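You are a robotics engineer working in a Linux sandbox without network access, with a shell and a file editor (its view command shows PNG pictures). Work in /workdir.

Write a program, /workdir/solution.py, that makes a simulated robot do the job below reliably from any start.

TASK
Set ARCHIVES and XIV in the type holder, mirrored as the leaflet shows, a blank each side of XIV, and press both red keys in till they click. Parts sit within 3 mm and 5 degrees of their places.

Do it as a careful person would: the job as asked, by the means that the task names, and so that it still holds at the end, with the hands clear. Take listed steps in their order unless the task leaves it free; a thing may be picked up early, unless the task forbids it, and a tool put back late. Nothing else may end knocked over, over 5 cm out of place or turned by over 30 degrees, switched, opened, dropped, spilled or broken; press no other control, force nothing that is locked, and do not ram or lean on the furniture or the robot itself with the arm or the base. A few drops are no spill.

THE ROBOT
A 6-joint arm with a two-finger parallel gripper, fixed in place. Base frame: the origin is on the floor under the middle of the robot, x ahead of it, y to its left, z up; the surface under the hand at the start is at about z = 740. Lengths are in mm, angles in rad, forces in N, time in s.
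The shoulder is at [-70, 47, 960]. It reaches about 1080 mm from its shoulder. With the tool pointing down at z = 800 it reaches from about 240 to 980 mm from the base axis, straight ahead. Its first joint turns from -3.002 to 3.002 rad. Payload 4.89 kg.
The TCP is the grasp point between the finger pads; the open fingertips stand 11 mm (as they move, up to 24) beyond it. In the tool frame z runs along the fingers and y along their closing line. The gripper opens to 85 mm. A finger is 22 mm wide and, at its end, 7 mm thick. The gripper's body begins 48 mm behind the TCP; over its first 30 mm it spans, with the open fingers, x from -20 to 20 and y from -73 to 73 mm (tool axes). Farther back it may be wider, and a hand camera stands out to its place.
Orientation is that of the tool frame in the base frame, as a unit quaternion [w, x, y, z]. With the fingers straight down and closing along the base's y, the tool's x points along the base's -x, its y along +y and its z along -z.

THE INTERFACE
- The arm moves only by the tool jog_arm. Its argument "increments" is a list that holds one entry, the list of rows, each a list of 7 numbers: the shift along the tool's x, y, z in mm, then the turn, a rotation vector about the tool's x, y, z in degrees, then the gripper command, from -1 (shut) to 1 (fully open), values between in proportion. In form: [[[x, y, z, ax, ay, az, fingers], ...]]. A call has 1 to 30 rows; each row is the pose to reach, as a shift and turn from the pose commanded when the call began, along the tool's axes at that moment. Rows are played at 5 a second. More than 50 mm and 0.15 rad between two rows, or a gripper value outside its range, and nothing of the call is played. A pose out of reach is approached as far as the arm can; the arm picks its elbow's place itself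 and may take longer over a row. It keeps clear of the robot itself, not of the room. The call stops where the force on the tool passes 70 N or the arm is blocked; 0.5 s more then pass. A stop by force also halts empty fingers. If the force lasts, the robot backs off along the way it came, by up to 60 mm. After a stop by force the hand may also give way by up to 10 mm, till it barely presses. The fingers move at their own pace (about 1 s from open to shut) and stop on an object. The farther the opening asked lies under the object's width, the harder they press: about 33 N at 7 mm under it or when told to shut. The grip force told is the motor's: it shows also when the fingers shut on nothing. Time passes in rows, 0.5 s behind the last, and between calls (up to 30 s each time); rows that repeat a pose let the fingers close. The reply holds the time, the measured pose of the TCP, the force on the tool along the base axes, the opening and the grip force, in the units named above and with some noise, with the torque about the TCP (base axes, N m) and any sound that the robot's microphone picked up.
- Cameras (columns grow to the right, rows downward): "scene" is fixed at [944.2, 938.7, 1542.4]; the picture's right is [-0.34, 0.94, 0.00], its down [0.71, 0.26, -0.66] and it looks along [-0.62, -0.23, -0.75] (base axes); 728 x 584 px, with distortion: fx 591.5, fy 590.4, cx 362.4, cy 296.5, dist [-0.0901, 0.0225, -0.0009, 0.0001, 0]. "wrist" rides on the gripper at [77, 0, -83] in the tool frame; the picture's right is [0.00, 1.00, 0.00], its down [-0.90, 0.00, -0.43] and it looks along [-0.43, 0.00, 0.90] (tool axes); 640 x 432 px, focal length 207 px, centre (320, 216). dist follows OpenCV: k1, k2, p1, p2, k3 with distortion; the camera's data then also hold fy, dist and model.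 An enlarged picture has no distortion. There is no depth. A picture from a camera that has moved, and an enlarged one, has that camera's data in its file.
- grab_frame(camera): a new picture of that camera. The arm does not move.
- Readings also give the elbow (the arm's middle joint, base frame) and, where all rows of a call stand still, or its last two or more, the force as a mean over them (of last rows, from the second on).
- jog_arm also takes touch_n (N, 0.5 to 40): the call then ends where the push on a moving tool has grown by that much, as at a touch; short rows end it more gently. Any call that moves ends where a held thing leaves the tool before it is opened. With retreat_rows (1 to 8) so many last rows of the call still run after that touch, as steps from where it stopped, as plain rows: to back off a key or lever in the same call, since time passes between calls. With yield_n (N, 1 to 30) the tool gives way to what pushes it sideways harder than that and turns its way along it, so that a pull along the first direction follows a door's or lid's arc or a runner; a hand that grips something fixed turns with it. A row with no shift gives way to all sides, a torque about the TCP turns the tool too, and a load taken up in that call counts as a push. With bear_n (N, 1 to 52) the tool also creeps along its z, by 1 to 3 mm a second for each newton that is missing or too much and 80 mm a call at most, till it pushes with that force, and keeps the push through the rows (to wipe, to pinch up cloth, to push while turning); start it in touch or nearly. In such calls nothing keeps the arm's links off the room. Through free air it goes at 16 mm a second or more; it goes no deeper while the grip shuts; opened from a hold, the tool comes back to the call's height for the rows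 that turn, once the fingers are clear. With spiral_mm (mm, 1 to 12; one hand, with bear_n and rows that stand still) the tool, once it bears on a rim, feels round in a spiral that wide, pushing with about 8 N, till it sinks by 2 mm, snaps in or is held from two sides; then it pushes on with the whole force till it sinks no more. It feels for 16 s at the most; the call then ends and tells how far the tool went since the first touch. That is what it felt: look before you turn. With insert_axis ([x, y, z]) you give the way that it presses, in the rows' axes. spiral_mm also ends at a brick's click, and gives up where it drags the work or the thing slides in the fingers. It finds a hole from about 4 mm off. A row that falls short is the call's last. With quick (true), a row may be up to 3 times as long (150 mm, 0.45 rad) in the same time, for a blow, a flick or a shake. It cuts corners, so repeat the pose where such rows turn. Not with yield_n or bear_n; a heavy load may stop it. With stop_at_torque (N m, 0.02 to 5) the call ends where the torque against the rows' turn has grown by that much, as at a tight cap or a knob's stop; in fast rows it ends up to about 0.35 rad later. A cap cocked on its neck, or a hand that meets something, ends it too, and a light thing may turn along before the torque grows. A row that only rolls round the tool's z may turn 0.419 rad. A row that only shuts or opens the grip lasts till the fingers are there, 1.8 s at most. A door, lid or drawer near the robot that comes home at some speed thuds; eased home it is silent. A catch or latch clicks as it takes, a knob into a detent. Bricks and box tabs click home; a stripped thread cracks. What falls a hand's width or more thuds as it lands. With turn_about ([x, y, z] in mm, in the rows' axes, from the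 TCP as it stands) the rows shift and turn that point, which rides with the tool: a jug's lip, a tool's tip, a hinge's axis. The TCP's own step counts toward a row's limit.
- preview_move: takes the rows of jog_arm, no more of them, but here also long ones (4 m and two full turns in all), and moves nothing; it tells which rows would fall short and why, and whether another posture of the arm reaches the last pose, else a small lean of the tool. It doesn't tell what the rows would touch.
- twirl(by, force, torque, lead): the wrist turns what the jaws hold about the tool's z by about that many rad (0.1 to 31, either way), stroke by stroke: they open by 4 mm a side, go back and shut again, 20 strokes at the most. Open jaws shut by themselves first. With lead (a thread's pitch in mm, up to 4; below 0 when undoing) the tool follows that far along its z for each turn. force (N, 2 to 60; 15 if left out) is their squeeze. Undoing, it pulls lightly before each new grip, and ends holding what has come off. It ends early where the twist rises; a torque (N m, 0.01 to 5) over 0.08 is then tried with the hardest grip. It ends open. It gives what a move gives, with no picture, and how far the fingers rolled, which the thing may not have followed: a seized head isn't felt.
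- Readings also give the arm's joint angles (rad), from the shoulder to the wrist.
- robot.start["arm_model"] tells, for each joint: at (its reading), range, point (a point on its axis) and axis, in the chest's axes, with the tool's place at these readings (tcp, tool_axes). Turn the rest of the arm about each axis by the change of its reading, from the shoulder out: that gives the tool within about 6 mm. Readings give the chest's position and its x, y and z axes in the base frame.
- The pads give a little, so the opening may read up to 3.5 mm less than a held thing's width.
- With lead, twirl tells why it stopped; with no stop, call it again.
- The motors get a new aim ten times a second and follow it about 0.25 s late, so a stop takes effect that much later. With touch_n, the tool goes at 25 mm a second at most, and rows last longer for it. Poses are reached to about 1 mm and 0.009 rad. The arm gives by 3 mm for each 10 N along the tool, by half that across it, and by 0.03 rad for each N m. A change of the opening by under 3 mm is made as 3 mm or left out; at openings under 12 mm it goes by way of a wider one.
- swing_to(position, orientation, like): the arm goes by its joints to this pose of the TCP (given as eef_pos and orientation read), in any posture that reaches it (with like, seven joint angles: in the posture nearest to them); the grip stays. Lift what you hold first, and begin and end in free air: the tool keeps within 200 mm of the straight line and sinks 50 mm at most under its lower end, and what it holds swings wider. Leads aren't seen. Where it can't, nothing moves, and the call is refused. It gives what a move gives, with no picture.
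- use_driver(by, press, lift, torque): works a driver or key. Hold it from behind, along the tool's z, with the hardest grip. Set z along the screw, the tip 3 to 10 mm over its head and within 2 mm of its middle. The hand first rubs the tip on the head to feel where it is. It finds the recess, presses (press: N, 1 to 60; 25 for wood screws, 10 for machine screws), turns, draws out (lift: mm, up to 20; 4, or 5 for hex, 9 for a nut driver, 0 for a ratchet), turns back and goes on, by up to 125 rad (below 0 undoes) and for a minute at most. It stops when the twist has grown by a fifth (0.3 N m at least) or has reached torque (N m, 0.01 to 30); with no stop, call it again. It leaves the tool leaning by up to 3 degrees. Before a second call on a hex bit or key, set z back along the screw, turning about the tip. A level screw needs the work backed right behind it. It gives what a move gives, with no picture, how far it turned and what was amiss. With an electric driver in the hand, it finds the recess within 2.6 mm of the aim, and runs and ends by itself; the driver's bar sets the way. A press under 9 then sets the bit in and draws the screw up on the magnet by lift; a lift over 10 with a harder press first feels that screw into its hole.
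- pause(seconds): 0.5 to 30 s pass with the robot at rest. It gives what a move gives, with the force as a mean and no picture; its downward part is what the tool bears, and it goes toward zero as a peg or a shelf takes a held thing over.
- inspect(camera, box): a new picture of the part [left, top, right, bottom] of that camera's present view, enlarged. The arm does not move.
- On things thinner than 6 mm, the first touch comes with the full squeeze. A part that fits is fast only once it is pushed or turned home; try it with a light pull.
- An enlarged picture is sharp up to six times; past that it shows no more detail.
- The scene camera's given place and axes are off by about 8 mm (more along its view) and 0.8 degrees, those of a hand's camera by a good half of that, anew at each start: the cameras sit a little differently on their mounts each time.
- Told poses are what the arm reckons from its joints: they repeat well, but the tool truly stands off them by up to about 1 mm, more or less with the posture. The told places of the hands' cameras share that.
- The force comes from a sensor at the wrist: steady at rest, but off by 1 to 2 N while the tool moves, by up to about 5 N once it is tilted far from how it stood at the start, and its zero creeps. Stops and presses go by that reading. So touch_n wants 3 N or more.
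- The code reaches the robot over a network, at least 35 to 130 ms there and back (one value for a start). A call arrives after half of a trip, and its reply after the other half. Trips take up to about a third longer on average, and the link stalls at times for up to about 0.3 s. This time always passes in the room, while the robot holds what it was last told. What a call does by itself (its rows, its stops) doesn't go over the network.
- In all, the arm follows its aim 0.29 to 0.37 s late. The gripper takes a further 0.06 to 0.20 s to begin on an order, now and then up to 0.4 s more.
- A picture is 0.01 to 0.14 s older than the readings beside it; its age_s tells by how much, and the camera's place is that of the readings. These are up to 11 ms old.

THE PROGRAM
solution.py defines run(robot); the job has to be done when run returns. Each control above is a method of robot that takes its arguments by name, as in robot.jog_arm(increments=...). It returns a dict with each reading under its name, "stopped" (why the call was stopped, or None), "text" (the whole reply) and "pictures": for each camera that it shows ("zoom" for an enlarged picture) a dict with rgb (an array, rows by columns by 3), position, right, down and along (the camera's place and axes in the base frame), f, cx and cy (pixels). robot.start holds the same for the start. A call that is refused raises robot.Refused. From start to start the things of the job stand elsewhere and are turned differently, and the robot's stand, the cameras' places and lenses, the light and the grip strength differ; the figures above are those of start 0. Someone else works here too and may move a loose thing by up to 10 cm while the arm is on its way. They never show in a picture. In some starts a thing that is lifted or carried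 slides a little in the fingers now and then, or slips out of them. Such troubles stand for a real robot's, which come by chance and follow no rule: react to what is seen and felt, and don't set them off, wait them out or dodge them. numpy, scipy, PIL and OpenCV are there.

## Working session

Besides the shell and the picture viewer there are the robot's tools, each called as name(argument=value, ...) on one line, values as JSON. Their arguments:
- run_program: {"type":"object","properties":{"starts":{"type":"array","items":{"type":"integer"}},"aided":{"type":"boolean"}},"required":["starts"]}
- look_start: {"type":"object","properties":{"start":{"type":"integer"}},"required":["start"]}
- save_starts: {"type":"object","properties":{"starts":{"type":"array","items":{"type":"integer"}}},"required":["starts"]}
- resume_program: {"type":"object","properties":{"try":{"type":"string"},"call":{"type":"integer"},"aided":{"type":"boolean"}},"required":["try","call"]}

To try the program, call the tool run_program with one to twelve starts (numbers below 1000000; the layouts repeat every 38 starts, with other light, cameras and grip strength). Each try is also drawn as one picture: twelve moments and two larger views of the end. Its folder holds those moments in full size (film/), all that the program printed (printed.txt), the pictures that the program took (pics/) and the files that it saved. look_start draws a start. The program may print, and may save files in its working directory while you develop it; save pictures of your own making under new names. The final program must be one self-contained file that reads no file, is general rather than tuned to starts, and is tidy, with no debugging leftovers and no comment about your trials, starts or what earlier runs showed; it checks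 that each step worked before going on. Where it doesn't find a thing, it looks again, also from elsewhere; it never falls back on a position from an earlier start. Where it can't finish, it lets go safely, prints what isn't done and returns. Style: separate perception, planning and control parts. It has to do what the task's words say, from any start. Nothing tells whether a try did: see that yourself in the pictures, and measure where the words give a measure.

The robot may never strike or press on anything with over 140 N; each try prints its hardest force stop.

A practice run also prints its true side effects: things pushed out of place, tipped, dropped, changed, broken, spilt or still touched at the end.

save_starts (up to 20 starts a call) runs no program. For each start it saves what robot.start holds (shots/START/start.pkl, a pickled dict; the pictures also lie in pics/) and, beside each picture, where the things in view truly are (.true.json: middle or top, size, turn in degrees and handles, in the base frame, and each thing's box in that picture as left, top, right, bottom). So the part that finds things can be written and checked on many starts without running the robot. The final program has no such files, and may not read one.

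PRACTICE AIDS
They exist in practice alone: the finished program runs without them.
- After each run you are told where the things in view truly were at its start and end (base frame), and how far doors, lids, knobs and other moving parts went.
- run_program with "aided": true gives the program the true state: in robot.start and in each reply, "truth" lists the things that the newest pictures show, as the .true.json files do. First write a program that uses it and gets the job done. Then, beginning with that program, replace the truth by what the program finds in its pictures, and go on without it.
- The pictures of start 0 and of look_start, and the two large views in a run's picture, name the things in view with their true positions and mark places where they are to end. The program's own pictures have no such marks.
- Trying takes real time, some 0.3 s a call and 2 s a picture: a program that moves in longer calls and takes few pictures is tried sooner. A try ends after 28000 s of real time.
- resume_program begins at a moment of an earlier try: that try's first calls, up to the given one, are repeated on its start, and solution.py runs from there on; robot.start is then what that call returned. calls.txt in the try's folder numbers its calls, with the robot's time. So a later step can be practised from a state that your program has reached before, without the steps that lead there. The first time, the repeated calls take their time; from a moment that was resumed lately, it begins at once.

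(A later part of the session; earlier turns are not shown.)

```bash
cd /workdir/dev && ls && wc -l src/*.py && awk 'length>100{print FILENAME":"FNR}' src/*.py && cat build.py ed.py
```

```text
__pycache__
base.py
bench.pkl
bench_all.pkl
build.py
cal.pkl
chroma.py
ed.py
glyph_block.txt
glyphs.pkl
glyphs.py
he0.npy
ihe.pkl
inhand.pkl
leaf.png
leaf.py
lib.py
m.png
m2.png
meas.py
meas2.py
mont.py
mounts.pkl
n_e2.py
n_edge.py
n_p.py
probe_all.pkl
sol_018.py
src
src_old
t_H.py
t_all_bench.py
t_bench.py
t_c.py
t_cal.py
t_cal2.py
t_cal3.py
t_cal4.py
t_cal5.py
t_col.py
t_ends.py
t_ex.py
t_glyph.py
t_h.py
t_i.py
t_ih.py
t_ihe.py
t_ihr.py
t_ihs.py
t_leaf.py
t_leaf2.py
t_leaf3.py
t_leaf4.py
t_leaf5.py
t_like.py
t_low.py
t_parts.py
t_plan.py
t_probe.py
t_probe2.py
t_probe3.py
t_prof.py
t_scene.py
t_stats.py
t_steel.py
t_v.py
t_why.py
t_why2.py
t_why3.py
t_why4.py
util.py
x_data.py
x_drop.py
x_leaf.py
x_leaf2.py
x_leaf3.py
x_log.py
x_over.py
x_probe.py
x_trace.py
   274 src/a_model.py
   309 src/b_view.py
   166 src/c_scene.py
   289 src/d_parts.py
   275 src/e_arm.py
   316 src/f_grasp.py
   139 src/g_control.py
   270 src/h_survey.py
   279 src/i_job.py
  2317 total
src/b_view.py:221
src/c_scene.py:25
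src/c_scene.py:108
src/c_scene.py:127
src/c_scene.py:131
src/d_parts.py:43
src/d_parts.py:62
src/d_parts.py:129
src/d_parts.py:145
src/d_parts.py:154
src/d_parts.py:220
src/d_parts.py:244
src/d_parts.py:276
src/e_arm.py:124
src/e_arm.py:167
src/f_grasp.py:104
src/f_grasp.py:155
src/f_grasp.py:169
src/h_survey.py:211
src/i_job.py:163
import glob,sys
def source(extra=()):
    s=''.join(open(f).read() for f in sorted(glob.glob('/workdir/dev/src/[a-y]_*.py')))
    return s.replace('@GLYPHS@\n',open('/workdir/dev/glyph_block.txt').read())
if __name__=='__main__':
    s=source(); open('/workdir/dev/lib.py','w').write(s)
    if len(sys.argv)>1:
        extra=''.join(open(f).read() for f in sys.argv[1:] if f!='final')
        open('/workdir/solution.py','w').write(s+extra)
def sub(f,a,b):
    f='/workdir/dev/src/'+f; s=open(f).read(); assert s.count(a)==1,(f,a,s.count(a)); open(f,'w').write(s.replace(a,b))
def cut(f,start,end,new):
    f='/workdir/dev/src/'+f; s=open(f).read(); assert s.count(start)==1,(f,start,s.count(start)); i=s.index(start); j=len(s) if end is None else s.index(end,i); open(f,'w').write(s[:i]+new+s[j:])
```

```bash
cd /workdir/dev && cat src/a_model.py src/b_view.py
```

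```text
"""Set ARCHIVES and XIV in the type holder, mirrored, and lock both lines with the red keys.

Parts of this file: models of the things, geometry, perception, planning, control, and the job.
Lengths are in mm and angles in rad; a pose is a 4x4 matrix, in the base frame unless named.
"""
import itertools
import re
from collections import Counter
from dataclasses import dataclass, field, replace
from functools import lru_cache

import cv2
import numpy as np
from scipy import ndimage, optimize, spatial
from scipy.spatial.transform import Rotation

# =================================================================================================
# Models of the things
# =================================================================================================

TABLE_Z = 740.0

# The holder's frame lies in the middle of its top: x runs from the red seats along the channels,
# y points to the side marked HEAD.
HOLDER_SIZE = np.array([208.0, 106.8, 18.0])
CHANNEL_Y = (24.4, -24.4)
CHANNEL_LENGTH, CHANNEL_WIDTH, CHANNEL_DEPTH = 179.4, 26.6, 10.0
SEAT_LENGTH = 16.0

TRAY_SIZE = np.array([232.0, 182.0, 10.0])
TRAY_RIM, TRAY_FLOOR = 7.0, 5.0
HAMPER_SIZE, CLOTH_BULGE = (170.0, 210.0, 90.0), 40.0

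# The leaflet's sheet and its darker patches: left, top, right, bottom, grey level.
LEAFLET_SIZE, LEAFLET_SLOPE = (420.0, 300.0), np.radians(60)
LEAFLET_PRINT = [(12, 7, 188, 26, .55), (14, 81, 138, 141, .55), (150, 83, 273, 142, .8),
                 (168, 79, 264, 98, .4), (285, 80, 407, 140, .8), (334, 102, 368, 120, .4),
                 (59, 213, 144, 293, .8), (70, 204, 84, 269, .3), (151, 200, 274, 260, .55),
                 (160, 204, 266, 221, .35), (287, 203, 409, 266, .52), (295, 213, 401, 228, .35),
                 (283, 163, 409, 176, .6)]

# A part's frame lies in its middle and is the holder's when the part is set: x along the line,
# y to the head of the glyph, z up. O and T are spare letters that stay where they are.
LETTER_WIDTH = dict(A=23.2, R=23.7, C=19.7, H=24.6, I=12.1, V=22.6, E=20.2, S=15.8, X=22.9,
                    O=22.1, T=21.3)
SIZE = {letter: np.array([width, 25.3, 23.0]) for letter, width in LETTER_WIDTH.items()}
SIZE.update(blank=np.array([52.2, 25.3, 19.5]), key=np.array([15.0, 25.0, 28.0]))
RELIEF = 2.0
KEY_NOSE_LENGTH, KEY_NOSE_WIDTH = 7.0, 10.0
KEY_TRAVEL = 1.7  # A key rests this high on its catch till it is pressed.
SAME_BOTH_WAYS, NEARLY_SAME_BOTH_WAYS = ("I", "blank", "key"), ("H", "S", "X")

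# Each line from the closed end of its channel to the red seat, as the leaflet shows.
LINES = (("A", "R", "C", "H", "I", "V", "E", "S", "key"), ("blank", "X", "I", "V", "blank", "key"))
WANTED = Counter(itertools.chain(*LINES))
TYPE_SLOTS = [(line, index) for line, kinds in enumerate(LINES) for index in range(len(kinds) - 1)]
KEY_SLOTS = [(line, len(kinds) - 1) for line, kinds in enumerate(LINES)]

@GLYPHS@

# The hand, in the tool frame.
PAD_WIDTH, PAD_THICKNESS, PAD_LENGTH, FULL_GAP = 22.0, 7.5, 37.0, 85.0
CAMERA_PLACE = (77.0, 0.0, -83.0)
CAMERA_PITCH = np.radians(25.45)


def fingertip_z(gap):
    """How far the fingertips stand beyond the TCP; the fingers swing on 57.5 mm links."""
    return np.sqrt(57.5 ** 2 - (gap / 2 - 5.7) ** 2) - 33.0


def glyph_outlines(letter):
    """The glyph's outlines in mm, each running with the raised face on its left."""
    return [np.array([pair.split(",") for pair in outline.split()], float) / 10
            for outline in GLYPHS[letter].split("|")]


# =================================================================================================
# Geometry
# =================================================================================================

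UP = np.array([0.0, 0.0, 1.0])


def pose_of(position=(0, 0, 0), rotation=None):
    pose = np.eye(4)
    pose[:3, 3] = position
    if rotation is not None:
        pose[:3, :3] = rotation
    return pose


def rotation_by(vector):
    return Rotation.from_rotvec(vector).as_matrix()


def level_pose(position, yaw):
    return pose_of(position, rotation_by(yaw * UP))


def yaw_of(pose):
    return np.arctan2(pose[1, 0], pose[0, 0])


def inverse(pose):
    return np.linalg.inv(pose)


def apply(pose, points):
    return np.asarray(points, float) @ pose[:3, :3].T + pose[:3, 3]


def shifted(pose, shift):
    """The pose (or stack of poses) moved by a shift along the base axes."""
    moved = pose.copy()
    moved[..., :3, 3] += shift
    return moved


def nudged(pose, twist):
    """The pose shifted by twist[:3] and turned about its own origin by twist[3:]."""
    return pose_of(pose[:3, 3] + twist[:3], rotation_by(twist[3:]) @ pose[:3, :3])


def offset(pose, other):
    """Distance and angle between two poses."""
    turn = Rotation.from_matrix(pose[:3, :3].T @ other[:3, :3])
    return np.linalg.norm(pose[:3, 3] - other[:3, 3]), turn.magnitude()


def unit(vectors):
    return vectors / np.maximum(np.linalg.norm(vectors, axis=-1, keepdims=True), 1e-9)


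def dot(one, other):
    return (one * other).sum(axis=-1)


def grid(half_x, half_y, step):
    """Points of the plane z = 0 round the origin, as an array of rows (y) by columns (x)."""
    xs, ys = (np.arange(-round(half / step), round(half / step) + 1) * step
              for half in (half_x, half_y))
    x, y = np.meshgrid(xs, ys)
    return np.stack([x, y, np.zeros_like(x)], axis=-1)


def in_rectangle(points, half_x, half_y):
    return (abs(points[..., 0]) <= half_x) & (abs(points[..., 1]) <= half_y)


@dataclass
class Box:
    pose: np.ndarray
    half: np.ndarray

    def corners(self):
        return apply(self.pose, list(itertools.product(*[(-h, h) for h in self.half])))

    def local(self, points):
        """Points in the box's frame, as three rows: x, y and z."""
        axes = self.pose[:3, :3].T
        return axes @ points.reshape(-1, 3).T - axes @ self.pose[:3, 3:]

    def distance(self, points):
        """Distance of points from the box; negative inside."""
        x, y, z = abs(self.local(points)) - self.half[:, None]
        outside = np.sqrt(np.maximum(x, 0) ** 2 + np.maximum(y, 0) ** 2 + np.maximum(z, 0) ** 2)
        return (outside + np.minimum(np.maximum(np.maximum(x, y), z), 0)).reshape(points.shape[:-1])

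    def hides(self, eye, points):
        """Whether the box lies between the eye and each point."""
        start, half = self.local(eye), self.half[:, None]
        ray = self.local(points) - start
        ray[abs(ray) < 1e-9] = 1e-9
        one, other = (-half - start) / ray, (half - start) / ray
        enter, leave = np.minimum(one, other).max(axis=0), np.maximum(one, other).min(axis=0)
        return ((enter < leave) & (enter < 1) & (leave > 0)).reshape(points.shape[:-1])

    def grown(self, margin):
        return Box(self.pose, self.half + margin)


def box_between(pose, low, high):
    """The box with these opposite corners in the frame of the pose."""
    low, high = np.array(low, float), np.array(high, float)
    return Box(pose @ pose_of((low + high) / 2), abs(high - low) / 2)


@dataclass(eq=False)
class Part:
    """A letter, blank or key where it was last seen, with how well its edges matched."""
    kind: str
    pose: np.ndarray
    share: float = 0.0
    evidence: float = 0.0

    @property
    def position(self):
        return self.pose[:3, 3]

    def box(self):
        return Box(self.pose, SIZE[self.kind] / 2)


def misfit(kind, pose, other):
    """Distance and angle between two poses of a part, as far as its shape tells them apart."""
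    flips = np.eye(3)[:3 if kind == "blank" else int(kind in SAME_BOTH_WAYS), ::-1] * np.pi
    return min(offset(pose @ pose_of(rotation=rotation_by(flip)), other)
               for flip in (np.zeros(3), *flips))


def half_height(kind, rotation):
    """Height of a part's middle over its lowest corner."""
    return abs(rotation[2, :3]) @ SIZE[kind] / 2


def resting_rotations():
    """The rotations with which a part lies on each of its faces, upright first."""
    return [rotation_by(np.multiply(turn, np.pi / 2))
            for turn in ((0, 0, 0), (0, 1, 0), (0, -1, 0), (1, 0, 0), (-1, 0, 0), (2, 0, 0))]


def face_down(pose):
    """The number of the resting rotation that is nearest to how a part lies."""
    return int(np.argmax([face[2] @ pose[2, :3] for face in resting_rotations()]))


def resting_pose(kind, rotation, point, floor):
    return pose_of((*point[:2], floor + half_height(kind, rotation)), rotation)


def holder_boxes(holder):
    """The holder's floor and walls."""
    x, y, height = HOLDER_SIZE / [2, 2, 1]
    end, (head, foot), side = CHANNEL_LENGTH / 2, CHANNEL_Y, CHANNEL_WIDTH / 2
    spans = [(-x, head + side, x, y), (-x, foot + side, x, head - side), (-x, -y, x, foot - side),
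             (-x, -y, -end, y), (end, -y, x, y)]
    return ([box_between(holder, (-x, -y, -height), (x, y, -CHANNEL_DEPTH))]
            + [box_between(holder, (x0, y0, -height), (x1, y1, 0)) for x0, y0, x1, y1 in spans])


def tray_boxes(tray):
    """A tray's floor and rims; its frame lies in the middle of its underside."""
    x, y, height = TRAY_SIZE / [2, 2, 1]
    spans = [(-x, -y, x, TRAY_RIM - y), (-x, y - TRAY_RIM, x, y),
             (-x, -y, TRAY_RIM - x, y), (x - TRAY_RIM, -y, x, y)]
    return ([box_between(tray, (-x, -y, 0), (x, y, TRAY_FLOOR))]
            + [box_between(tray, (x0, y0, 0), (x1, y1, height)) for x0, y0, x1, y1 in spans])


def sheet_pose(leaflet):
    """The frame of the leaflet's sheet, from that of the middle of its lower edge."""
    return leaflet @ pose_of(rotation=rotation_by([LEAFLET_SLOPE, 0, 0]))


def leaflet_boxes(leaflet):
    """The leaflet's sheet, and the space under it that its stand takes."""
    width, height = LEAFLET_SIZE
    return [box_between(sheet_pose(leaflet), (-width / 2, 0, -6), (width / 2, height + 7, 0)),
            box_between(leaflet, (-width / 2, 80, 0), (width / 2, 230, 120))]


def kind_at(slot):
    """The kind of part for a slot, which is given as its line and its number there."""
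    return LINES[slot[0]][slot[1]]


def place_in_line(line, index):
    """Where a part belongs in the holder's frame; the line's play is shared out evenly."""
    kinds = LINES[line]
    widths = [SIZE[kind][0] for kind in kinds]
    play = (CHANNEL_LENGTH - sum(widths)) / (len(kinds) + 1)
    x = CHANNEL_LENGTH / 2 - sum(widths[:index]) - widths[index] / 2 - play * (index + 1)
    return pose_of((x, CHANNEL_Y[line], SIZE[kinds[index]][2] / 2 - CHANNEL_DEPTH))


# =================================================================================================
# Perception: pictures and edge fitting
# =================================================================================================

class View:
    """A picture with its camera's pose, its colour maps and what of the hand stands in it."""

    def __init__(self, picture, camera=None, hand=()):
        axes = np.column_stack([picture["right"], picture["down"], picture["along"]])
        told = pose_of(picture["position"], Rotation.from_matrix(axes).as_matrix())
        self.camera = told if camera is None else camera
        self.hand = list(hand)
        self.focal = np.array([picture["f"], picture.get("fy", picture["f"])], float)
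        self.centre = np.array([picture["cx"], picture["cy"]], float) - 0.5
        self.radial = np.array(picture.get("dist", np.zeros(5)), float)[:2]
        rgb = cv2.GaussianBlur(np.asarray(picture["rgb"], np.float32), (0, 0), 0.7)
        self.size = np.array(rgb.shape[1::-1])
        self.lab = cv2.cvtColor(rgb / 255, cv2.COLOR_RGB2Lab) * np.float32([1, 1.5, 1.5])
        red, green, blue = np.log(rgb + 8).transpose(2, 0, 1)
        # Ratios of the colours hardly change in a shadow. Warmth grows from steel over felt to
        # wood; tint is high on brass and low on red.
        self.light = np.ascontiguousarray(green)
        self.warmth = red - blue
        self.tint = 2 * green - red - blue

    @property
    def eye(self):
        return self.camera[:3, 3]

    def project(self, points):
        local = (points - self.eye) @ self.camera[:3, :3]
        depth = local[..., 2:]
        flat = np.where(depth > 1, local[..., :2] / np.maximum(depth, 1), 1e3)
        if self.radial.any():
            square = np.minimum((flat ** 2).sum(axis=-1, keepdims=True), 1.5)
            flat = flat * (1 + self.radial[0] * square + self.radial[1] * square ** 2)
        return flat * self.focal + self.centre

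    def rays(self):
        """The direction in which each pixel looks, but for distortion."""
        pixels = np.stack(np.meshgrid(*map(np.arange, self.size)), axis=-1)
        flat = (pixels - self.centre) / self.focal
        return np.concatenate([flat, np.ones_like(flat[..., :1])], axis=-1) @ self.camera[:3, :3].T

    def along_ray(self, points, z):
        """Where the lines of sight through some points reach a height."""
        rays = points - self.eye
        return self.eye + rays * (z - self.eye[2]) / rays[..., 2:]

    def middle_at(self, z):
        """The point at a height that shows in the middle of the picture."""
        flat = (self.size / 2 - self.centre) / self.focal
        return self.along_ray(apply(self.camera, (*flat, 1)), z)

    def pixels_per_mm(self, point):
        return self.focal[0] / max((point - self.eye) @ self.camera[:3, 2], 1)

    def shows(self, points, blockers=(), border=2):
        """Whether each point lies in the picture and is hidden by neither hand nor blockers."""
        pixels = self.project(points)
        shown = ((pixels >= border) & (pixels <= self.size - 1 - border)).all(axis=-1)
        for box in itertools.chain(self.hand, blockers):
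            shown &= ~box.hides(self.eye, points)
        return shown

    def sample(self, image, points):
        """The values of one of the maps at a 2-D array of points."""
        return sample_pixels(image, self.project(points))


def sample_pixels(image, pixels):
    pixels = np.clip(pixels, -1e4, 1e4).astype(np.float32)
    return cv2.remap(image, pixels, None, cv2.INTER_LINEAR, borderMode=cv2.BORDER_REPLICATE)


def hand_boxes(tool, gap):
    """Boxes round the fingers and the gripper's body."""
    tip, inner = fingertip_z(gap), gap / 2
    boxes = [box_between(tool, (-24, -75, -48), (24, 75, -110))]
    for side in (-1, 1):
        boxes += [box_between(tool, (-12, side * (inner + .6), tip + .8),
                              (12, side * (inner + 9), tip - 20)),
                  box_between(tool, (-12, side * (inner + .6), tip - 10),
                              (12, side * (inner + 17), tip - 40)),
                  box_between(tool, (-21, side * (inner - 2), tip - 34),
                              (21, side * max(inner + 40, 66), -60))]
    return boxes


@dataclass
class Edges:
    """Points on a model's edges, with the edge's direction and the normals of its two faces."""
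    points: np.ndarray
    along: np.ndarray
    faces: np.ndarray
    glyph: np.ndarray


def edges_from(segments, spacing):
    """Edges from segments (start, end, normal of one face, of the other, belongs to a glyph)."""
    rows = []
    for start, end, one, other, glyph in segments:
        start, end = np.array(start, float), np.array(end, float)
        length = np.linalg.norm(end - start)
        count = int(round(length / spacing - (0 if glyph else 0.5)))
        rows += [(start + (end - start) * (i + 0.5) / count, (end - start) / length,
                  (one, other), glyph) for i in range(count)]
    return Edges(*(np.array(column) for column in zip(*rows)))


def flat_outline(corners, z, glyph=False):
    """Segments round a level polygon that is seen from above."""
    return [((*a, z), (*b, z), UP, UP, glyph) for a, b in zip(corners, np.roll(corners, -1, 0))]


def rectangle(half_x, half_y, y=0.0):
    return np.array([(-half_x, -half_y), (half_x, -half_y), (half_x, half_y),
                     (-half_x, half_y)]) + (0, y)


def body_profile(kind):
    """The x-z outline of a part's body, anticlockwise; the body is this drawn out along y."""
    x, _, z = SIZE[kind] / 2
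    if kind == "key":
        nose, shoulder = KEY_NOSE_WIDTH / 2, KEY_NOSE_LENGTH - z
        return np.array([(-nose, -z), (nose, -z), (x, shoulder), (x, z), (-x, z), (-x, shoulder)])
    top = z - RELIEF if kind in GLYPHS else z
    return np.array([(-x, -z), (x, -z), (x, top), (-x, top)])


def body_corners(kind):
    return np.array([(x, side * SIZE[kind][1] / 2, z)
                     for x, z in body_profile(kind) for side in (-1, 1)])


@lru_cache(None)
def part_edges(kind):
    profile, y = body_profile(kind), SIZE[kind][1] / 2
    following = np.roll(profile, -1, 0)
    normals = unit(np.array([(dz, 0, -dx) for dx, dz in following - profile]))
    segments = []
    for i, ((x0, z0), (x1, z1)) in enumerate(zip(profile, following)):
        segments.append(((x0, -y, z0), (x0, y, z0), normals[i - 1], normals[i], False))
        segments += [((x0, side * y, z0), (x1, side * y, z1), normals[i], (0, side, 0), False)
                     for side in (-1, 1)]
    if kind in GLYPHS:
        for outline in glyph_outlines(kind):
            segments += flat_outline(outline, SIZE[kind][2] / 2, glyph=True)
    return edges_from(segments, 1.6)


@lru_cache(None)
def holder_edges():
    bevel = 0.4
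    segments = flat_outline(rectangle(*HOLDER_SIZE[:2] / 2 - bevel / 2), 0)
    for y in CHANNEL_Y:
        segments += flat_outline(
            rectangle(CHANNEL_LENGTH / 2 + bevel, CHANNEL_WIDTH / 2 + bevel, y), 0)
    return edges_from(segments, 3.0)


@lru_cache(None)
def tray_edges():
    return edges_from(flat_outline(rectangle(*TRAY_SIZE[:2] / 2 - TRAY_RIM), TRAY_FLOOR + 1), 6.0)


@dataclass
class Matches:
    """Where one view shows a model's edge points: pixel, normal there, and the edge's contrast."""
    view: View
    index: np.ndarray
    pixels: np.ndarray
    normals: np.ndarray
    contrast: np.ndarray
    scale: float

    def misses(self, edges, pose):
        """Distances in mm from the model's edge points to the edges found."""
        projected = self.view.project(apply(pose, edges.points[self.index]))
        return ((projected - self.pixels) * self.normals).sum(axis=1) / self.scale

    def weights(self):
        return np.clip(self.contrast / 2.5, 0, 1) ** 2


def match_edges(edges, pose, view, reach, blockers=()):
    """Look across each visible edge point, up to `reach` mm, for the strongest change of colour."""
    points = apply(pose, edges.points)
    facing = np.einsum("nfk,nk->nf", edges.faces @ pose[:3, :3].T, unit(view.eye - points))
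    grazing = (facing.min(axis=1) > 0) & (facing.min(axis=1) < 0.2)
    index = np.flatnonzero((facing.max(axis=1) > 0.05) & ~grazing & view.shows(points, blockers, 4))
    if len(index) < 4:
        return None
    points = points[index]
    scale = view.pixels_per_mm(points.mean(axis=0))
    pixels = view.project(points)
    along = unit(view.project(points + edges.along[index] @ pose[:3, :3].T) - pixels)
    normals = np.column_stack([-along[:, 1], along[:, 0]])
    span = max(reach * scale, 2.0)
    steps = np.arange(-np.ceil(2 * span) - 7, np.ceil(2 * span) + 8) / 2
    across = pixels[:, None] + steps[:, None] * normals[:, None]
    profile = sum(sample_pixels(view.lab, across + k * along[:, None]) for k in (-1.5, 0, 1.5)) / 3
    slope = 2 * ndimage.gaussian_filter1d(profile, 0.8, axis=1, order=1, mode="nearest")
    strength = np.linalg.norm(slope, axis=2)
    glyph = edges.glyph[index]
    strength[glyph] *= slope[glyph, :, 0] < 0
    # Smoothing again makes one edge of the two flanks of a thin highlight on a bevel.
    strength = ndimage.gaussian_filter1d(strength, 3.0, axis=1, mode="nearest")
    best = (strength * np.exp(-0.5 * (steps / span) ** 2))[:, 6:-6].argmax(axis=1) + 6
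    before, peak, after = (strength[np.arange(len(index)), best + k] for k in (-1, 0, 1))
    fine = np.clip((after - before) / np.maximum(2 * (2 * peak - before - after), 1e-6), -1.5, 1.5)
    found = pixels + (steps[best] + fine / 2)[:, None] * normals
    return Matches(view, index, found, normals, peak, scale)


def freedoms(shifts, turns=(), axes=np.eye(3)):
    """Twists that a fit may use, from (axis number, spread) pairs; turns in degrees."""
    return np.array([np.r_[axes[:, axis] * spread, 0, 0, 0] for axis, spread in shifts]
                    + [np.r_[0, 0, 0, axes[:, axis] * np.radians(spread)] for axis, spread in turns])


FLAT = freedoms([(0, 20), (1, 20)], [(2, 20)])
LEVEL = freedoms([(0, 20), (1, 20), (2, 4)], [(2, 20)])
FREE = freedoms([(0, 20), (1, 20), (2, 10)], [(0, 15), (1, 15), (2, 20)])


def fit_pose(edges, pose, views, free, reaches, blockers=()):
    """Move a model along the twists `free` till its edges lie on those of the views.

    Gives the pose and the share of the visible edge points that found an edge in their place.
    """
    amounts, matches = np.zeros(len(free)), []

    def misses(trial):
        moved = nudged(pose, trial @ free)
        return np.concatenate([match.misses(edges, moved) for match in matches])

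    for reach in reaches:
        current = nudged(pose, amounts @ free)
        matches = [match for view in views
                   if (match := match_edges(edges, current, view, reach, blockers))]
        if not matches:
            return pose, 0.0
        contrast = np.concatenate([match.weights() for match in matches])
        blur = np.concatenate([np.full(len(match.index), 1 / match.scale) for match in matches])
        tolerance = np.maximum(reach / 3, 0.6 * blur)
        miss = misses(amounts)
        jacobian = np.column_stack([(misses(amounts + 0.01 * step) - miss) / 0.01
                                    for step in np.eye(len(free))])
        change = np.zeros(len(free))
        for _ in range(6):
            left = miss + jacobian @ change
            weight = contrast / (1 + (left / tolerance) ** 2) ** 2 / (2 * tolerance) ** 2
            change = -np.linalg.solve(jacobian.T * weight @ jacobian + np.eye(len(free)),
                                      jacobian.T @ (weight * miss) + amounts)
        amounts = amounts + change
    hit = abs(misses(amounts)) < np.maximum(0.45, blur)
    return nudged(pose, amounts @ free), float(np.mean(hit * np.minimum(4 * contrast, 1)))


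def edge_evidence(edges, pose, views, blockers=()):
    """The count of visible edge points that lie on an edge, less a part of those that do not."""
    matches = [match for view in views if (match := match_edges(edges, pose, view, 1.0, blockers))]
    return sum((np.exp(-(match.misses(edges, pose) / 0.5) ** 2) * np.minimum(match.contrast, 1)
                - 0.35).sum() for match in matches)


def fit_holder(guess, view, free, blockers=()):
    """The best fit of the holder within about 15 mm of a guess; its many lines give false ones."""
    edges = holder_edges()
    fits = [fit_pose(edges, guess @ pose_of(shift), [view], free, (6, 4, 3, 2, 1.5), blockers)[0]
            for shift in grid(14, 14, 7).reshape(-1, 3)]
    return max(fits, key=lambda fit: edge_evidence(edges, fit, [view], blockers))


def calibrate_mount(mount, holder, views):
    """Fit the hand camera's mount and the holder's pose to views from all round.

    Gives both, and the share of the views that agree with them; the views get the new mount.
    """
    edges = holder_edges()
    spread = np.r_[np.full(3, 3.5), np.radians([.4, .4, .4]), 30, 30, 0.5, np.radians(20)]

    def unpack(amounts):
        values = amounts * spread
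        new_mount = nudged(mount, values[:6])
        for view in views:
            view.camera = view.tool @ new_mount
        return new_mount, nudged(holder, np.r_[values[6:9], 0, 0, values[9]])

    def misses(amounts):
        pose = unpack(amounts)[1]
        miss = np.concatenate([match.misses(edges, pose) * match.weights() for match in matches])
        return np.r_[miss / (1 + (miss / 0.5) ** 2) ** 0.25, 1.5 * amounts]

    # The fit starts from the edges that each view shows by itself, whatever the mount's error.
    matches = own = [match for view in views
                     if (match := match_edges(edges, fit_holder(holder, view, LEVEL), view, 2.0))]
    amounts = np.zeros(len(spread))
    for reach in (2.0, 1.5, 1.0, 1.0):
        if len(matches) < 3:
            return mount, holder, 0.0
        amounts = optimize.least_squares(misses, amounts).x
        new_mount, pose = unpack(amounts)
        matches = [match for view in views if (match := match_edges(edges, pose, view, reach))]
    return new_mount, pose, np.mean([np.mean(abs(match.misses(edges, pose)) < 1.5) > 0.7
                                     for match in own])
```

```bash
cd /workdir/dev && cat src/c_scene.py src/d_parts.py
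```

```text
# =================================================================================================
# Perception: holder, trays, leaflet and clutter
# =================================================================================================

def rotated_search(layers, patterns, half, step, yaws):
    """Best response over the yaws at each cell of some maps, and the yaw that gives it.

    `patterns` gives, for points in the sought thing's frame, one filter for each layer.
    """
    cells = grid(half, half, step)
    responses = np.array([
        sum(cv2.filter2D(np.float32(layer), -1, np.float32(kernel), borderType=cv2.BORDER_REPLICATE)
            for layer, kernel in zip(layers, patterns(cells @ rotation_by(yaw * UP))))
        for yaw in yaws])
    return responses.max(axis=0), yaws[responses.argmax(axis=0)]


def contrast_filter(plus, minus):
    return plus / max(plus.sum(), 1) - minus / max(minus.sum(), 1)


def top_view(views, centre, half, step, blockers=()):
    """Level cells round a point, their warmth (1 on wood) and tint, and whether a view shows them."""
    cells = grid(half, half, step) + centre
    total = np.zeros((3, *cells.shape[:2]), np.float32)
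    for view in views:
        blur = max(0.4 * step * view.pixels_per_mm(np.asarray(centre)), 0.3)
        warmth, tint = (view.sample(cv2.GaussianBlur(layer, (0, 0), blur), cells)
                        for layer in (view.warmth, view.tint))
        shown = view.shows(cells, blockers)
        if shown.any():
            wood = np.percentile(warmth[shown], 60)
            total += np.array([warmth / wood, tint, np.ones_like(tint)]) * shown
    return cells, *(total[:2] / np.maximum(total[2], 1)), total[2] > 0


def holder_patterns(points):
    x, y = HOLDER_SIZE[:2] / 2
    in_line = abs(abs(points[..., 1]) - CHANNEL_Y[0])
    channels = (in_line < CHANNEL_WIDTH / 2 + 3) & (abs(points[..., 0]) < CHANNEL_LENGTH / 2 + 3)
    frame = in_rectangle(points, x - 1, y - 1) & ~channels
    around = in_rectangle(points, x + 16, y + 16) & ~in_rectangle(points, x + 2, y + 2)
    seats = (in_line < 12) & (abs(points[..., 0] + (CHANNEL_LENGTH - SEAT_LENGTH) / 2) < 9)
    near_seats = (in_line < 24) & (abs(points[..., 0]) < x) & ~seats
    return contrast_filter(around, frame), 0.7 * contrast_filter(seats, near_seats)


def find_holder(views, centre, half, blockers=()):
    """The pose of the steel frame with two red seats in the square round a point, or None."""
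    step, top = 3.0, (*centre[:2], TABLE_Z + HOLDER_SIZE[2])
    cells, warmth, tint, shown = top_view(views, top, half, step, blockers)
    layers = np.where(shown, np.clip(warmth, 0, 1), 0.6), np.clip(-tint / 0.5, 0, 1)
    response, yaw = rotated_search(layers, holder_patterns, 140, step,
                                   np.radians(np.arange(0, 360, 4)))
    best = np.unravel_index(response.argmax(), response.shape)
    return level_pose(cells[best], yaw[best]) if response[best] > 0.6 else None


def tray_patterns(points):
    x, y = TRAY_SIZE[:2] / 2 - TRAY_RIM
    inside = in_rectangle(points, x - 2, y - 2) & ~in_rectangle(points, x - 22, y - 22)
    around = in_rectangle(points, x + 18, y + 18) & ~in_rectangle(points, x + 2, y + 2)
    return [contrast_filter(around, inside)]


def find_trays(views, centre, half, blockers):
    """Poses of the two felt-lined trays in the square round a point, as far as they are seen."""
    step, floor = 4.0, (*centre[:2], TABLE_Z + TRAY_FLOOR)
    cells, warmth, _, shown = top_view(views, floor, half, step, blockers)
    layer = np.where(shown, np.clip(warmth, 0.3, 0.9), 0.75)
    response, yaw = rotated_search([layer], tray_patterns, 170, step,
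                                   np.radians(np.arange(0, 180, 3)))
    trays = []
    while response.max() > 0.15 and len(trays) < 2:
        best = np.unravel_index(response.argmax(), response.shape)
        tray = level_pose(cells[best] - TRAY_FLOOR * UP, yaw[best])
        trays.append(fit_pose(tray_edges(), tray, views, FLAT, (8, 6, 4), blockers)[0])
        response[np.linalg.norm(cells - cells[best], axis=-1) < TRAY_SIZE[1]] = 0
    return trays


def leaflet_pattern(step):
    """Points on the leaflet's sheet, in the frame of its lower edge, and their grey levels."""
    width, height = (int(side) for side in LEAFLET_SIZE)
    sheet = np.ones((height, width), np.float32)
    for left, top, right, bottom, grey in LEAFLET_PRINT:
        sheet[top:bottom, left:right] = grey
    sheet = cv2.GaussianBlur(np.log(sheet), (0, 0), step / 3)
    rows, columns = np.mgrid[step // 2 + 2:height - 2:step, step // 2 + 2:width - 2:step]
    points = np.stack([columns - width / 2 - 3, height + 6 - rows, 0 * rows], axis=-1)
    return apply(sheet_pose(np.eye(4)), points.reshape(-1, 3)), sheet[rows, columns].ravel()


def correlation(values, pattern, weights):
    """Weighted correlation of each row of values with a pattern."""
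    total = np.maximum(weights.sum(axis=-1, keepdims=True), 1e-6)
    values, pattern = (array - (array * weights).sum(axis=-1, keepdims=True) / total
                       for array in (values, pattern))
    power = (weights * values ** 2).sum(axis=-1) * (weights * pattern ** 2).sum(axis=-1)
    return (weights * values * pattern).sum(axis=-1) / np.sqrt(power + 1e-6)


def print_maps(view, blur):
    """The view's brightness, evened out against glare, and which pixels the hand leaves free."""
    free = np.float32(view.shows(view.eye + 500 * view.rays()))
    wide = cv2.GaussianBlur(view.light * free, (0, 0), 14) / (cv2.GaussianBlur(free, (0, 0), 14) + 1e-3)
    return cv2.GaussianBlur(np.tanh((view.light - wide) / 0.2), (0, 0), blur), free


def find_leaflet(views, centre, half):
    """The leaflet's pose in the square round a point, found by its print, or None."""

    def agreement(places, yaw, points, grey, maps):
        turn, score, seen = rotation_by(yaw * UP), 0, 0
        for view, layers in zip(views, maps):
            pixels = view.project(places[:, None] + points @ turn.T)
            light, free = (sample_pixels(layer, pixels) for layer in layers)
            facing = unit(view.eye - places) @ turn @ sheet_pose(np.eye(4))[:3, 2] > 0.1
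            score += correlation(light, grey, free) * free.mean(axis=1) * facing
            seen += free.mean(axis=1)
        return score / np.maximum(seen, 0.4 * len(views))

    def refined(place, step):
        def loss(values):
            return -agreement(np.array([(*values[:2], TABLE_Z)]), values[2] / 200, *pattern, maps)[0]

        pattern, maps = leaflet_pattern(step), [print_maps(view, step / 6) for view in views]
        results = [optimize.minimize(loss, start, method="Nelder-Mead", options=dict(
            initial_simplex=start + np.vstack([np.zeros(3), step * np.eye(3)]), xatol=0.3, fatol=0.01))
            for start in place]
        return min(results, key=lambda result: result.fun)

    places = (grid(half, half, 18) + (*centre[:2], TABLE_Z)).reshape(-1, 3)
    coarse = *leaflet_pattern(28), [print_maps(view, 5) for view in views]
    candidates = []
    for yaw in np.radians(np.arange(0, 360, 7.5)):
        score = agreement(places, yaw, *coarse)
        candidates.append((score.max(), *places[score.argmax(), :2], 200 * yaw))
    best = refined([refined(np.array(sorted(candidates)[-6:])[:, 1:], 16).x], 6)
    return level_pose((*best.x[:2], TABLE_Z), best.x[2] / 200) if -best.fun > 0.4 else None


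def find_hampers(views, centre, half, blockers):
    """Boxes round hampers of yellow cloth. The near rim cuts the cloth off in a straight line."""
    step, (depth, width, height) = 4.0, HAMPER_SIZE
    cells, _, tint, _ = top_view(views, (*centre[:2], TABLE_Z + height), half, step, blockers)
    yellow = cv2.morphologyEx(np.uint8(tint > 0.6), cv2.MORPH_CLOSE, np.ones((7, 7), np.uint8))
    yellow = cv2.morphologyEx(yellow, cv2.MORPH_OPEN, np.ones((3, 3), np.uint8))
    boxes = []
    for outline in cv2.findContours(yellow, cv2.RETR_EXTERNAL, cv2.CHAIN_APPROX_SIMPLE)[0]:
        if cv2.contourArea(outline) * step ** 2 < 0.2 * depth * width:
            continue
        columns, rows = cv2.approxPolyDP(cv2.convexHull(outline), 1.5, True)[:, 0].T
        corners = cells[rows, columns]
        inward = np.cross(UP, np.roll(corners, -1, 0) - corners)
        rim = dot(inward, unit(corners - views[0].eye)).argmax()
        frame = level_pose(corners[rim], np.arctan2(inward[rim, 1], inward[rim, 0]))
        x, y, _ = apply(inverse(frame), corners).T
        slack = max(width - np.ptp(y), 10)
        boxes += [box_between(frame, (x.min() - 8, y.min() - slack, -height),
                              (x.min() + depth, y.max() + slack, 0)),
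                  box_between(frame, (x.min() + 25, y.min(), 0),
                              (x.min() + depth, y.max(), CLOTH_BULGE))]
    return boxes


# =================================================================================================
# Perception: letters, blanks and keys
# =================================================================================================

WIDE_REACH, NEAR_REACH = (4, 2.5, 1.5, 1), (1.5, 1, 1)


def material_of(kind):
    return {"blank": "steel", "key": "red"}.get(kind, "brass")


def material_map(view, material):
    """How much each pixel looks like a material, from 0 to 1."""
    if material == "steel":
        coldest = np.percentile(view.warmth, 0.5)
        return np.clip(1.2 - (view.warmth - coldest) / 0.2, 0, 1)
    if material == "red":
        return np.clip((-view.tint - 0.3) / 0.3, 0, 1)
    return np.clip((view.tint - 0.5) / 0.3, 0, 1)


@lru_cache(None)
def glyph_image(letter, blur):
    """The glyph at ten pixels a millimetre, round pixel (200, 200)."""
    image = np.zeros((401, 401), np.float32)
    cv2.fillPoly(image, [np.int32(outline * 10 + 200.5) for outline in glyph_outlines(letter)], 1)
    return cv2.GaussianBlur(image, (0, 0), 10 * blur)


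def glyph_pattern(letter, points, blur):
    """The glyph's brightness at points of its plane, and which of them lie over the body."""
    return (sample_pixels(glyph_image(letter, blur), points[..., :2] * 10 + 200).ravel(),
            in_rectangle(points, *SIZE[letter][:2] / 2 - 0.4).ravel())


@lru_cache(None)
def glyph_filters():
    """For each letter and yaw: a zero-mean pattern of unit power, and the body's mask."""
    names = list(itertools.product(GLYPHS, np.radians(np.arange(0, 360, 10))))
    patterns, masks = map(np.float32, zip(*(
        glyph_pattern(letter, grid(17, 17, 1) @ rotation_by(yaw * UP), 0.7) for letter, yaw in names)))
    patterns = (patterns - (dot(patterns, masks) / masks.sum(axis=1))[:, None]) * masks
    return names, unit(patterns), masks


def glyph_likeness(letter, pose, view):
    """Correlation between a letter's glyph and what the view shows in its place."""
    cells, top = grid(13, 13, 0.35), pose @ pose_of(SIZE[letter][2] / 2 * UP)
    points, eye = apply(top, cells), apply(inverse(top), view.eye)
    behind = cells + (cells - eye) * RELIEF / max(eye[2], 1)
    counts = in_rectangle(behind, *SIZE[letter][:2] / 2 - 0.6) & view.shows(points)
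    pattern, on_body = glyph_pattern(letter, cells, 0.3)
    seen = view.sample(view.light - view.tint, points).ravel()
    return float(correlation(seen, pattern, on_body & counts.ravel()))


def fitted(kind, pose, views, reaches, blockers=(), free=FLAT):
    """A part fitted to the views' edges, starting from a pose."""
    pose, share = fit_pose(part_edges(kind), pose, views, free, reaches, blockers)
    return Part(kind, pose, share, edge_evidence(part_edges(kind), pose, views, blockers) / len(views))


def find_letters(view, floor_at, blockers):
    """The letters that stand with their glyphs up."""
    height = SIZE["A"][2]
    cells = grid(210, 210, 1) + view.middle_at(TABLE_Z + TRAY_FLOOR + height)
    blur = 0.5 * view.pixels_per_mm(cells[210, 210])
    face = view.sample(cv2.GaussianBlur(view.light - view.tint, (0, 0), blur), cells)
    brass = view.sample(material_map(view, "brass"), cells) * view.shows(cells, blockers)
    likely = (ndimage.uniform_filter(brass, 19) > 0.25) & ndimage.binary_erosion(
        view.shows(cells), iterations=14)
    rows, columns = np.nonzero(likely)
    if not len(rows):
        return []
    windows = np.lib.stride_tricks.sliding_window_view(np.pad(face - face.mean(), 17), (35, 35))
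    windows = windows[rows, columns].reshape(len(rows), -1)
    names, patterns, masks = glyph_filters()
    power = windows ** 2 @ masks.T - (windows @ masks.T) ** 2 / masks.sum(axis=1)
    scores = windows @ patterns.T / np.sqrt(np.maximum(power, 0) + 0.01 * masks.sum(axis=1))
    letters, points = [], cells[rows, columns]
    while scores.max() > 0.62:
        near = np.linalg.norm(points - points[scores.max(axis=1).argmax()], axis=1)
        local, fits = np.flatnonzero(near < 7), []
        for letter, chosen in zip(GLYPHS, np.split(np.arange(len(names)), len(GLYPHS))):
            block = scores[np.ix_(local, chosen)]
            if block.max() < scores.max() - 0.15:
                continue
            cell, turn = np.unravel_index(block.argmax(), block.shape)
            top = view.along_ray(points[local[cell]], floor_at(points[local[cell]]) + height)
            pose = level_pose(top - height / 2 * UP, names[chosen[turn]][1])
            fits += [fitted(letter, pose @ level_pose((0, 0, 0), flip), [view], NEAR_REACH)
                     for flip in (0, np.pi)]
        # The stem of an I is also part of other glyphs, which then explain more edges.
        likeness = np.array([glyph_likeness(fit.kind, fit.pose, view) for fit in fits])
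        if likeness.max() > 0.72:
            merit = np.array([fit.evidence for fit in fits]) + 200 * likeness
            letters.append(fits[np.where(likeness > likeness.max() - 0.12, merit, 0).argmax()])
        scores[near < 14] = 0
    return letters


def find_patches(view, material, floor_at, blockers):
    """Strengths and middles of part-sized patches of a material that no known thing explains."""
    step = 1.5
    cells = grid(210, 210, step) + view.middle_at(TABLE_Z + 20)
    layer = view.sample(material_map(view, material), cells)
    shown = view.shows(cells, blockers)
    if material == "steel":
        x, y = SIZE["blank"][:2] / 2
        strength, _ = rotated_search(
            [np.where(shown, layer, 0.5)],
            lambda points: [contrast_filter(in_rectangle(points, x - 2, y - 3), in_rectangle(
                points, x + 6, y + 6) & ~in_rectangle(points, x + 1.5, y + 1.5))],
            40, step, np.radians(np.arange(0, 180, 10)))
        strength *= shown
    else:
        solid = cv2.morphologyEx(layer * shown, cv2.MORPH_OPEN, np.ones((6, 6), np.uint8))
        strength = cv2.GaussianBlur(solid, (0, 0), 7 / step)
    patches = []
    while strength.max() > 0.45:
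        best = np.unravel_index(strength.argmax(), strength.shape)
        patches.append((float(strength[best]), cells[best]))
        strength[np.linalg.norm(cells - cells[best], axis=-1) < 26] = 0
    if material == "steel":  # Felt has nearly the colour of steel, so the edges count as well.
        for index, (strength, point) in enumerate(patches):
            pose = place_by_outline("blank", np.eye(3), [view], point, floor_at(point))
            patches[index] = (strength + fitted("blank", pose, [view], WIDE_REACH).share - 0.6, point)
    return patches


def place_by_outline(kind, face, views, point, floor):
    """The pose near a point, resting on a face, in which a part best covers its colour."""
    step = 1.5
    cells = grid(60, 60, step) + (*point[:2], floor)
    cells = [view.along_ray(cells + (point[2] - floor) * UP, floor) for view in views]
    layers = [view.sample(material_map(view, material_of(kind)), seen)
              for view, seen in zip(views, cells)]
    best_score, best = -np.inf, None
    for yaw in np.radians(np.arange(0, 180, 12)):
        pose = resting_pose(kind, rotation_by(yaw * UP) @ face, point, floor)
        box = Box(pose, SIZE[kind] / 2)
        if kind == "blank":  # Its sides mirror the surroundings, so only its top counts.
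            box = Box(shifted(pose, (pose[2, 3] - floor) * UP), box.half * (abs(face[2]) < 0.5) + 0.1)
        response = 0
        for view, seen, layer in zip(views, cells, layers):
            inside = box.hides(view.eye, seen)
            ring = ndimage.binary_dilation(inside, iterations=4) & ~inside
            response += cv2.filter2D(layer, -1, np.float32(contrast_filter(inside, ring)))
        response = response[30:-30, 30:-30]
        if response.max() > best_score:
            row, column = np.unravel_index(response.argmax(), response.shape)
            best_score, best = response.max(), shifted(pose, step * np.array([column - 10, row - 10, 0]))
    return best


def same_place(kind, pose, other):
    distance, angle = misfit(kind, pose, other)
    return distance < 6 and angle < 0.45


def flat_fits(kind, views, point, floor, blockers):
    """Fits of a part near a point, for each way in which it can lie flat on a floor."""
    faces, fits = resting_rotations(), []
    for face in faces[:1] + faces[1:5:2]:
        start, tried = place_by_outline(kind, face, views, point, floor), []
        for over, quarters in itertools.product((0, np.pi), range(4)):
            turn = rotation_by(quarters * np.pi / 2 * UP) @ start[:3, :3]
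            pose = pose_of(start[:3, 3], turn @ rotation_by(over * face[0]))
            if not any(same_place(kind, pose, other) for other in tried):
                tried.append(pose)
                fits.append(fitted(kind, pose, views, WIDE_REACH, blockers))
    return fits


def leaning_fits(flat, views, blockers):
    """Fits of a part that leans on something, starting from one of it lying flat."""
    level = [axis for axis in flat.pose[:3, :3].T if abs(axis[2]) < 0.5]
    twists = [np.r_[10 * abs(tilt) * UP, tilt * axis] for axis in level for tilt in (-0.4, 0.4)]
    return [fitted(flat.kind, nudged(flat.pose, twist), views, (6, *WIDE_REACH), blockers, FREE)
            for twist in (np.zeros(6), *twists)]


def identify(kinds, views, point, floors, blockers):
    """Which of the kinds lies near a point, and how. Gives the part and its lead over any rival."""
    fits = sorted((fit for kind, floor in itertools.product(kinds, floors)
                   for fit in flat_fits(kind, views, point, floor, blockers)),
                  key=lambda fit: -fit.evidence)
    best = fits[0]
    if best.share < 0.7:
        leaning = max((fit for flat in fits[:8] for fit in leaning_fits(flat, views, blockers)),
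                      key=lambda fit: fit.evidence)
        best = leaning if leaning.share > best.share + 0.12 else best
    rival = max(fit.evidence for fit in fits
                if fit.kind != best.kind or not same_place(best.kind, best.pose, fit.pose))
    return best, best.evidence - rival


def edge_field(view):
    """The direction of the edge at each pixel, as cosine and sine of twice its angle."""
    dx, dy = (cv2.Sobel(view.lab, -1, *order) / 8 for order in ((1, 0), (0, 1)))
    doubled = np.dstack([dot(dy, dy) - dot(dx, dx), -2 * dot(dx, dy)])
    doubled /= np.linalg.norm(doubled, axis=-1, keepdims=True) + 1
    return cv2.GaussianBlur(doubled, (0, 0), 1.3 * view.pixels_per_mm(view.middle_at(TABLE_Z)))


def edge_response(edges, rotation, places, view, directions):
    """How well a model's edges run along those of a view, for each of some nearby places."""
    middle = places.mean(axis=0)
    facing = edges.faces @ rotation.T @ unit(view.eye - middle)
    index = np.flatnonzero(facing.max(axis=1) > 0.05)[::3]
    points, along = edges.points[index] @ rotation.T, edges.along[index] @ rotation.T
    x, y = unit(view.project(middle + points + along) - view.project(middle + points)).T
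    seen = view.sample(directions, places[:, None] + points)
    return np.einsum("pnk,kn->p", seen, np.array([x * x - y * y, 2 * x * y])) / len(index)


def find_blank_by_edges(views, supports, blockers):
    """The best fit of a blank that lies or leans with its lowest corner at some support's height."""
    fields, starts = [edge_field(view) for view in views], []
    for roll, pitch, yaw in itertools.product(np.radians(np.arange(0, 180, 22.5)), (0, -0.35, 0.35),
                                              np.radians(np.arange(0, 180, 10))):
        rotation = Rotation.from_euler("xyz", (roll, pitch, yaw)).as_matrix()
        places = supports + half_height("blank", rotation) * UP
        response = sum(edge_response(part_edges("blank"), rotation, places, *pair)
                       for pair in zip(views, fields))
        starts.append((response.max(), pose_of(places[response.argmax()], rotation)))
    return max((fitted("blank", pose, views, WIDE_REACH, blockers, FREE)
                for _, pose in sorted(starts, key=lambda start: -start[0])[:20]),
               key=lambda fit: fit.evidence)


def stands_upright(pose):
    return pose[2, 2] > 0.9


def colour_cover(part, views, blockers=()):
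    """The share of a part's uppermost face that has the colour of its material."""
    axis = abs(part.pose[2, :3]).argmax()
    face = np.roll(grid(0.36, 0.36, 0.09) + (0, 0, 0.5 * np.sign(part.pose[2, axis])), axis + 1, -1)
    points = apply(part.pose, face * SIZE[part.kind])
    values = np.concatenate([
        view.sample(material_map(view, material_of(part.kind)), points)[view.shows(points, blockers)]
        for view in views])
    return float(values.mean()) if len(values) else 0.0


def convincing(part, views, blockers=()):
    """Whether the views bear a fitted part out, by its edges and by its glyph or its colour."""
    if part.share < 0.42:
        return False
    if part.kind in GLYPHS and stands_upright(part.pose):
        return max(glyph_likeness(part.kind, part.pose, view) for view in views) > 0.68
    return part.share + colour_cover(part, views, blockers) / 3 > 0.72


def find_again(part, views, blockers):
    """The part as the views show it within some millimetres of its last pose, or None."""
    turns = (0, np.pi) if part.kind in NEARLY_SAME_BOTH_WAYS and stands_upright(part.pose) else (0,)
    for shifts in (np.zeros((1, 3)), grid(3.5, 3.5, 3.5).reshape(-1, 3)):
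        fits = [fitted(part.kind, shifted(part.pose @ level_pose((0, 0, 0), turn), shift), views,
                       WIDE_REACH[1:], blockers) for shift in shifts for turn in turns]
        best = max((fit for fit in fits if convincing(fit, views, blockers)),
                   key=lambda fit: fit.evidence, default=None)
        if best and best.share > 0.7:
            break
    return best


def find_in_hand(kind, pose, view, blockers):
    """A held part as the view shows it, or None; it may have slid and turned between the pads."""
    axes = view.tool[:3, :3]

    def attempt(across, down, turned, slide, turn):
        start = nudged(pose, np.r_[across * axes[:, 0] - down * UP, np.radians(turned) * axes[:, 1]])
        free = freedoms([(0, slide), (1, 1), (2, slide)], [(0, 0.5), (1, turn), (2, 0.7)], axes)
        return fitted(kind, start, [view], WIDE_REACH if turned else WIDE_REACH[1:], blockers, free)

    def merit(fit):
        """A plain block shows few edges, so any slide counts against a fit, least of all a sag."""
        (x, y, z), (distance, angle) = fit.position - pose[:3, 3], offset(pose, fit.pose)
        return fit.evidence - distance - 1.5 * np.degrees(angle) - 3 * (np.hypot(x, y) + max(z, 0))

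    fits = [attempt(0, 0, 0, 0.7, 1)]
    fits += [attempt(*start, 2, 1.5) for start in itertools.product((-3, 0, 3), (0, 3, 6, 9), (0,))]
    fits += [attempt(*start, 4, 6) for start in itertools.product((-4, 0, 4), (0, 5), (-14, 14))]
    best = max(fits, key=merit)
    return best if best.share > 0.4 else None
```

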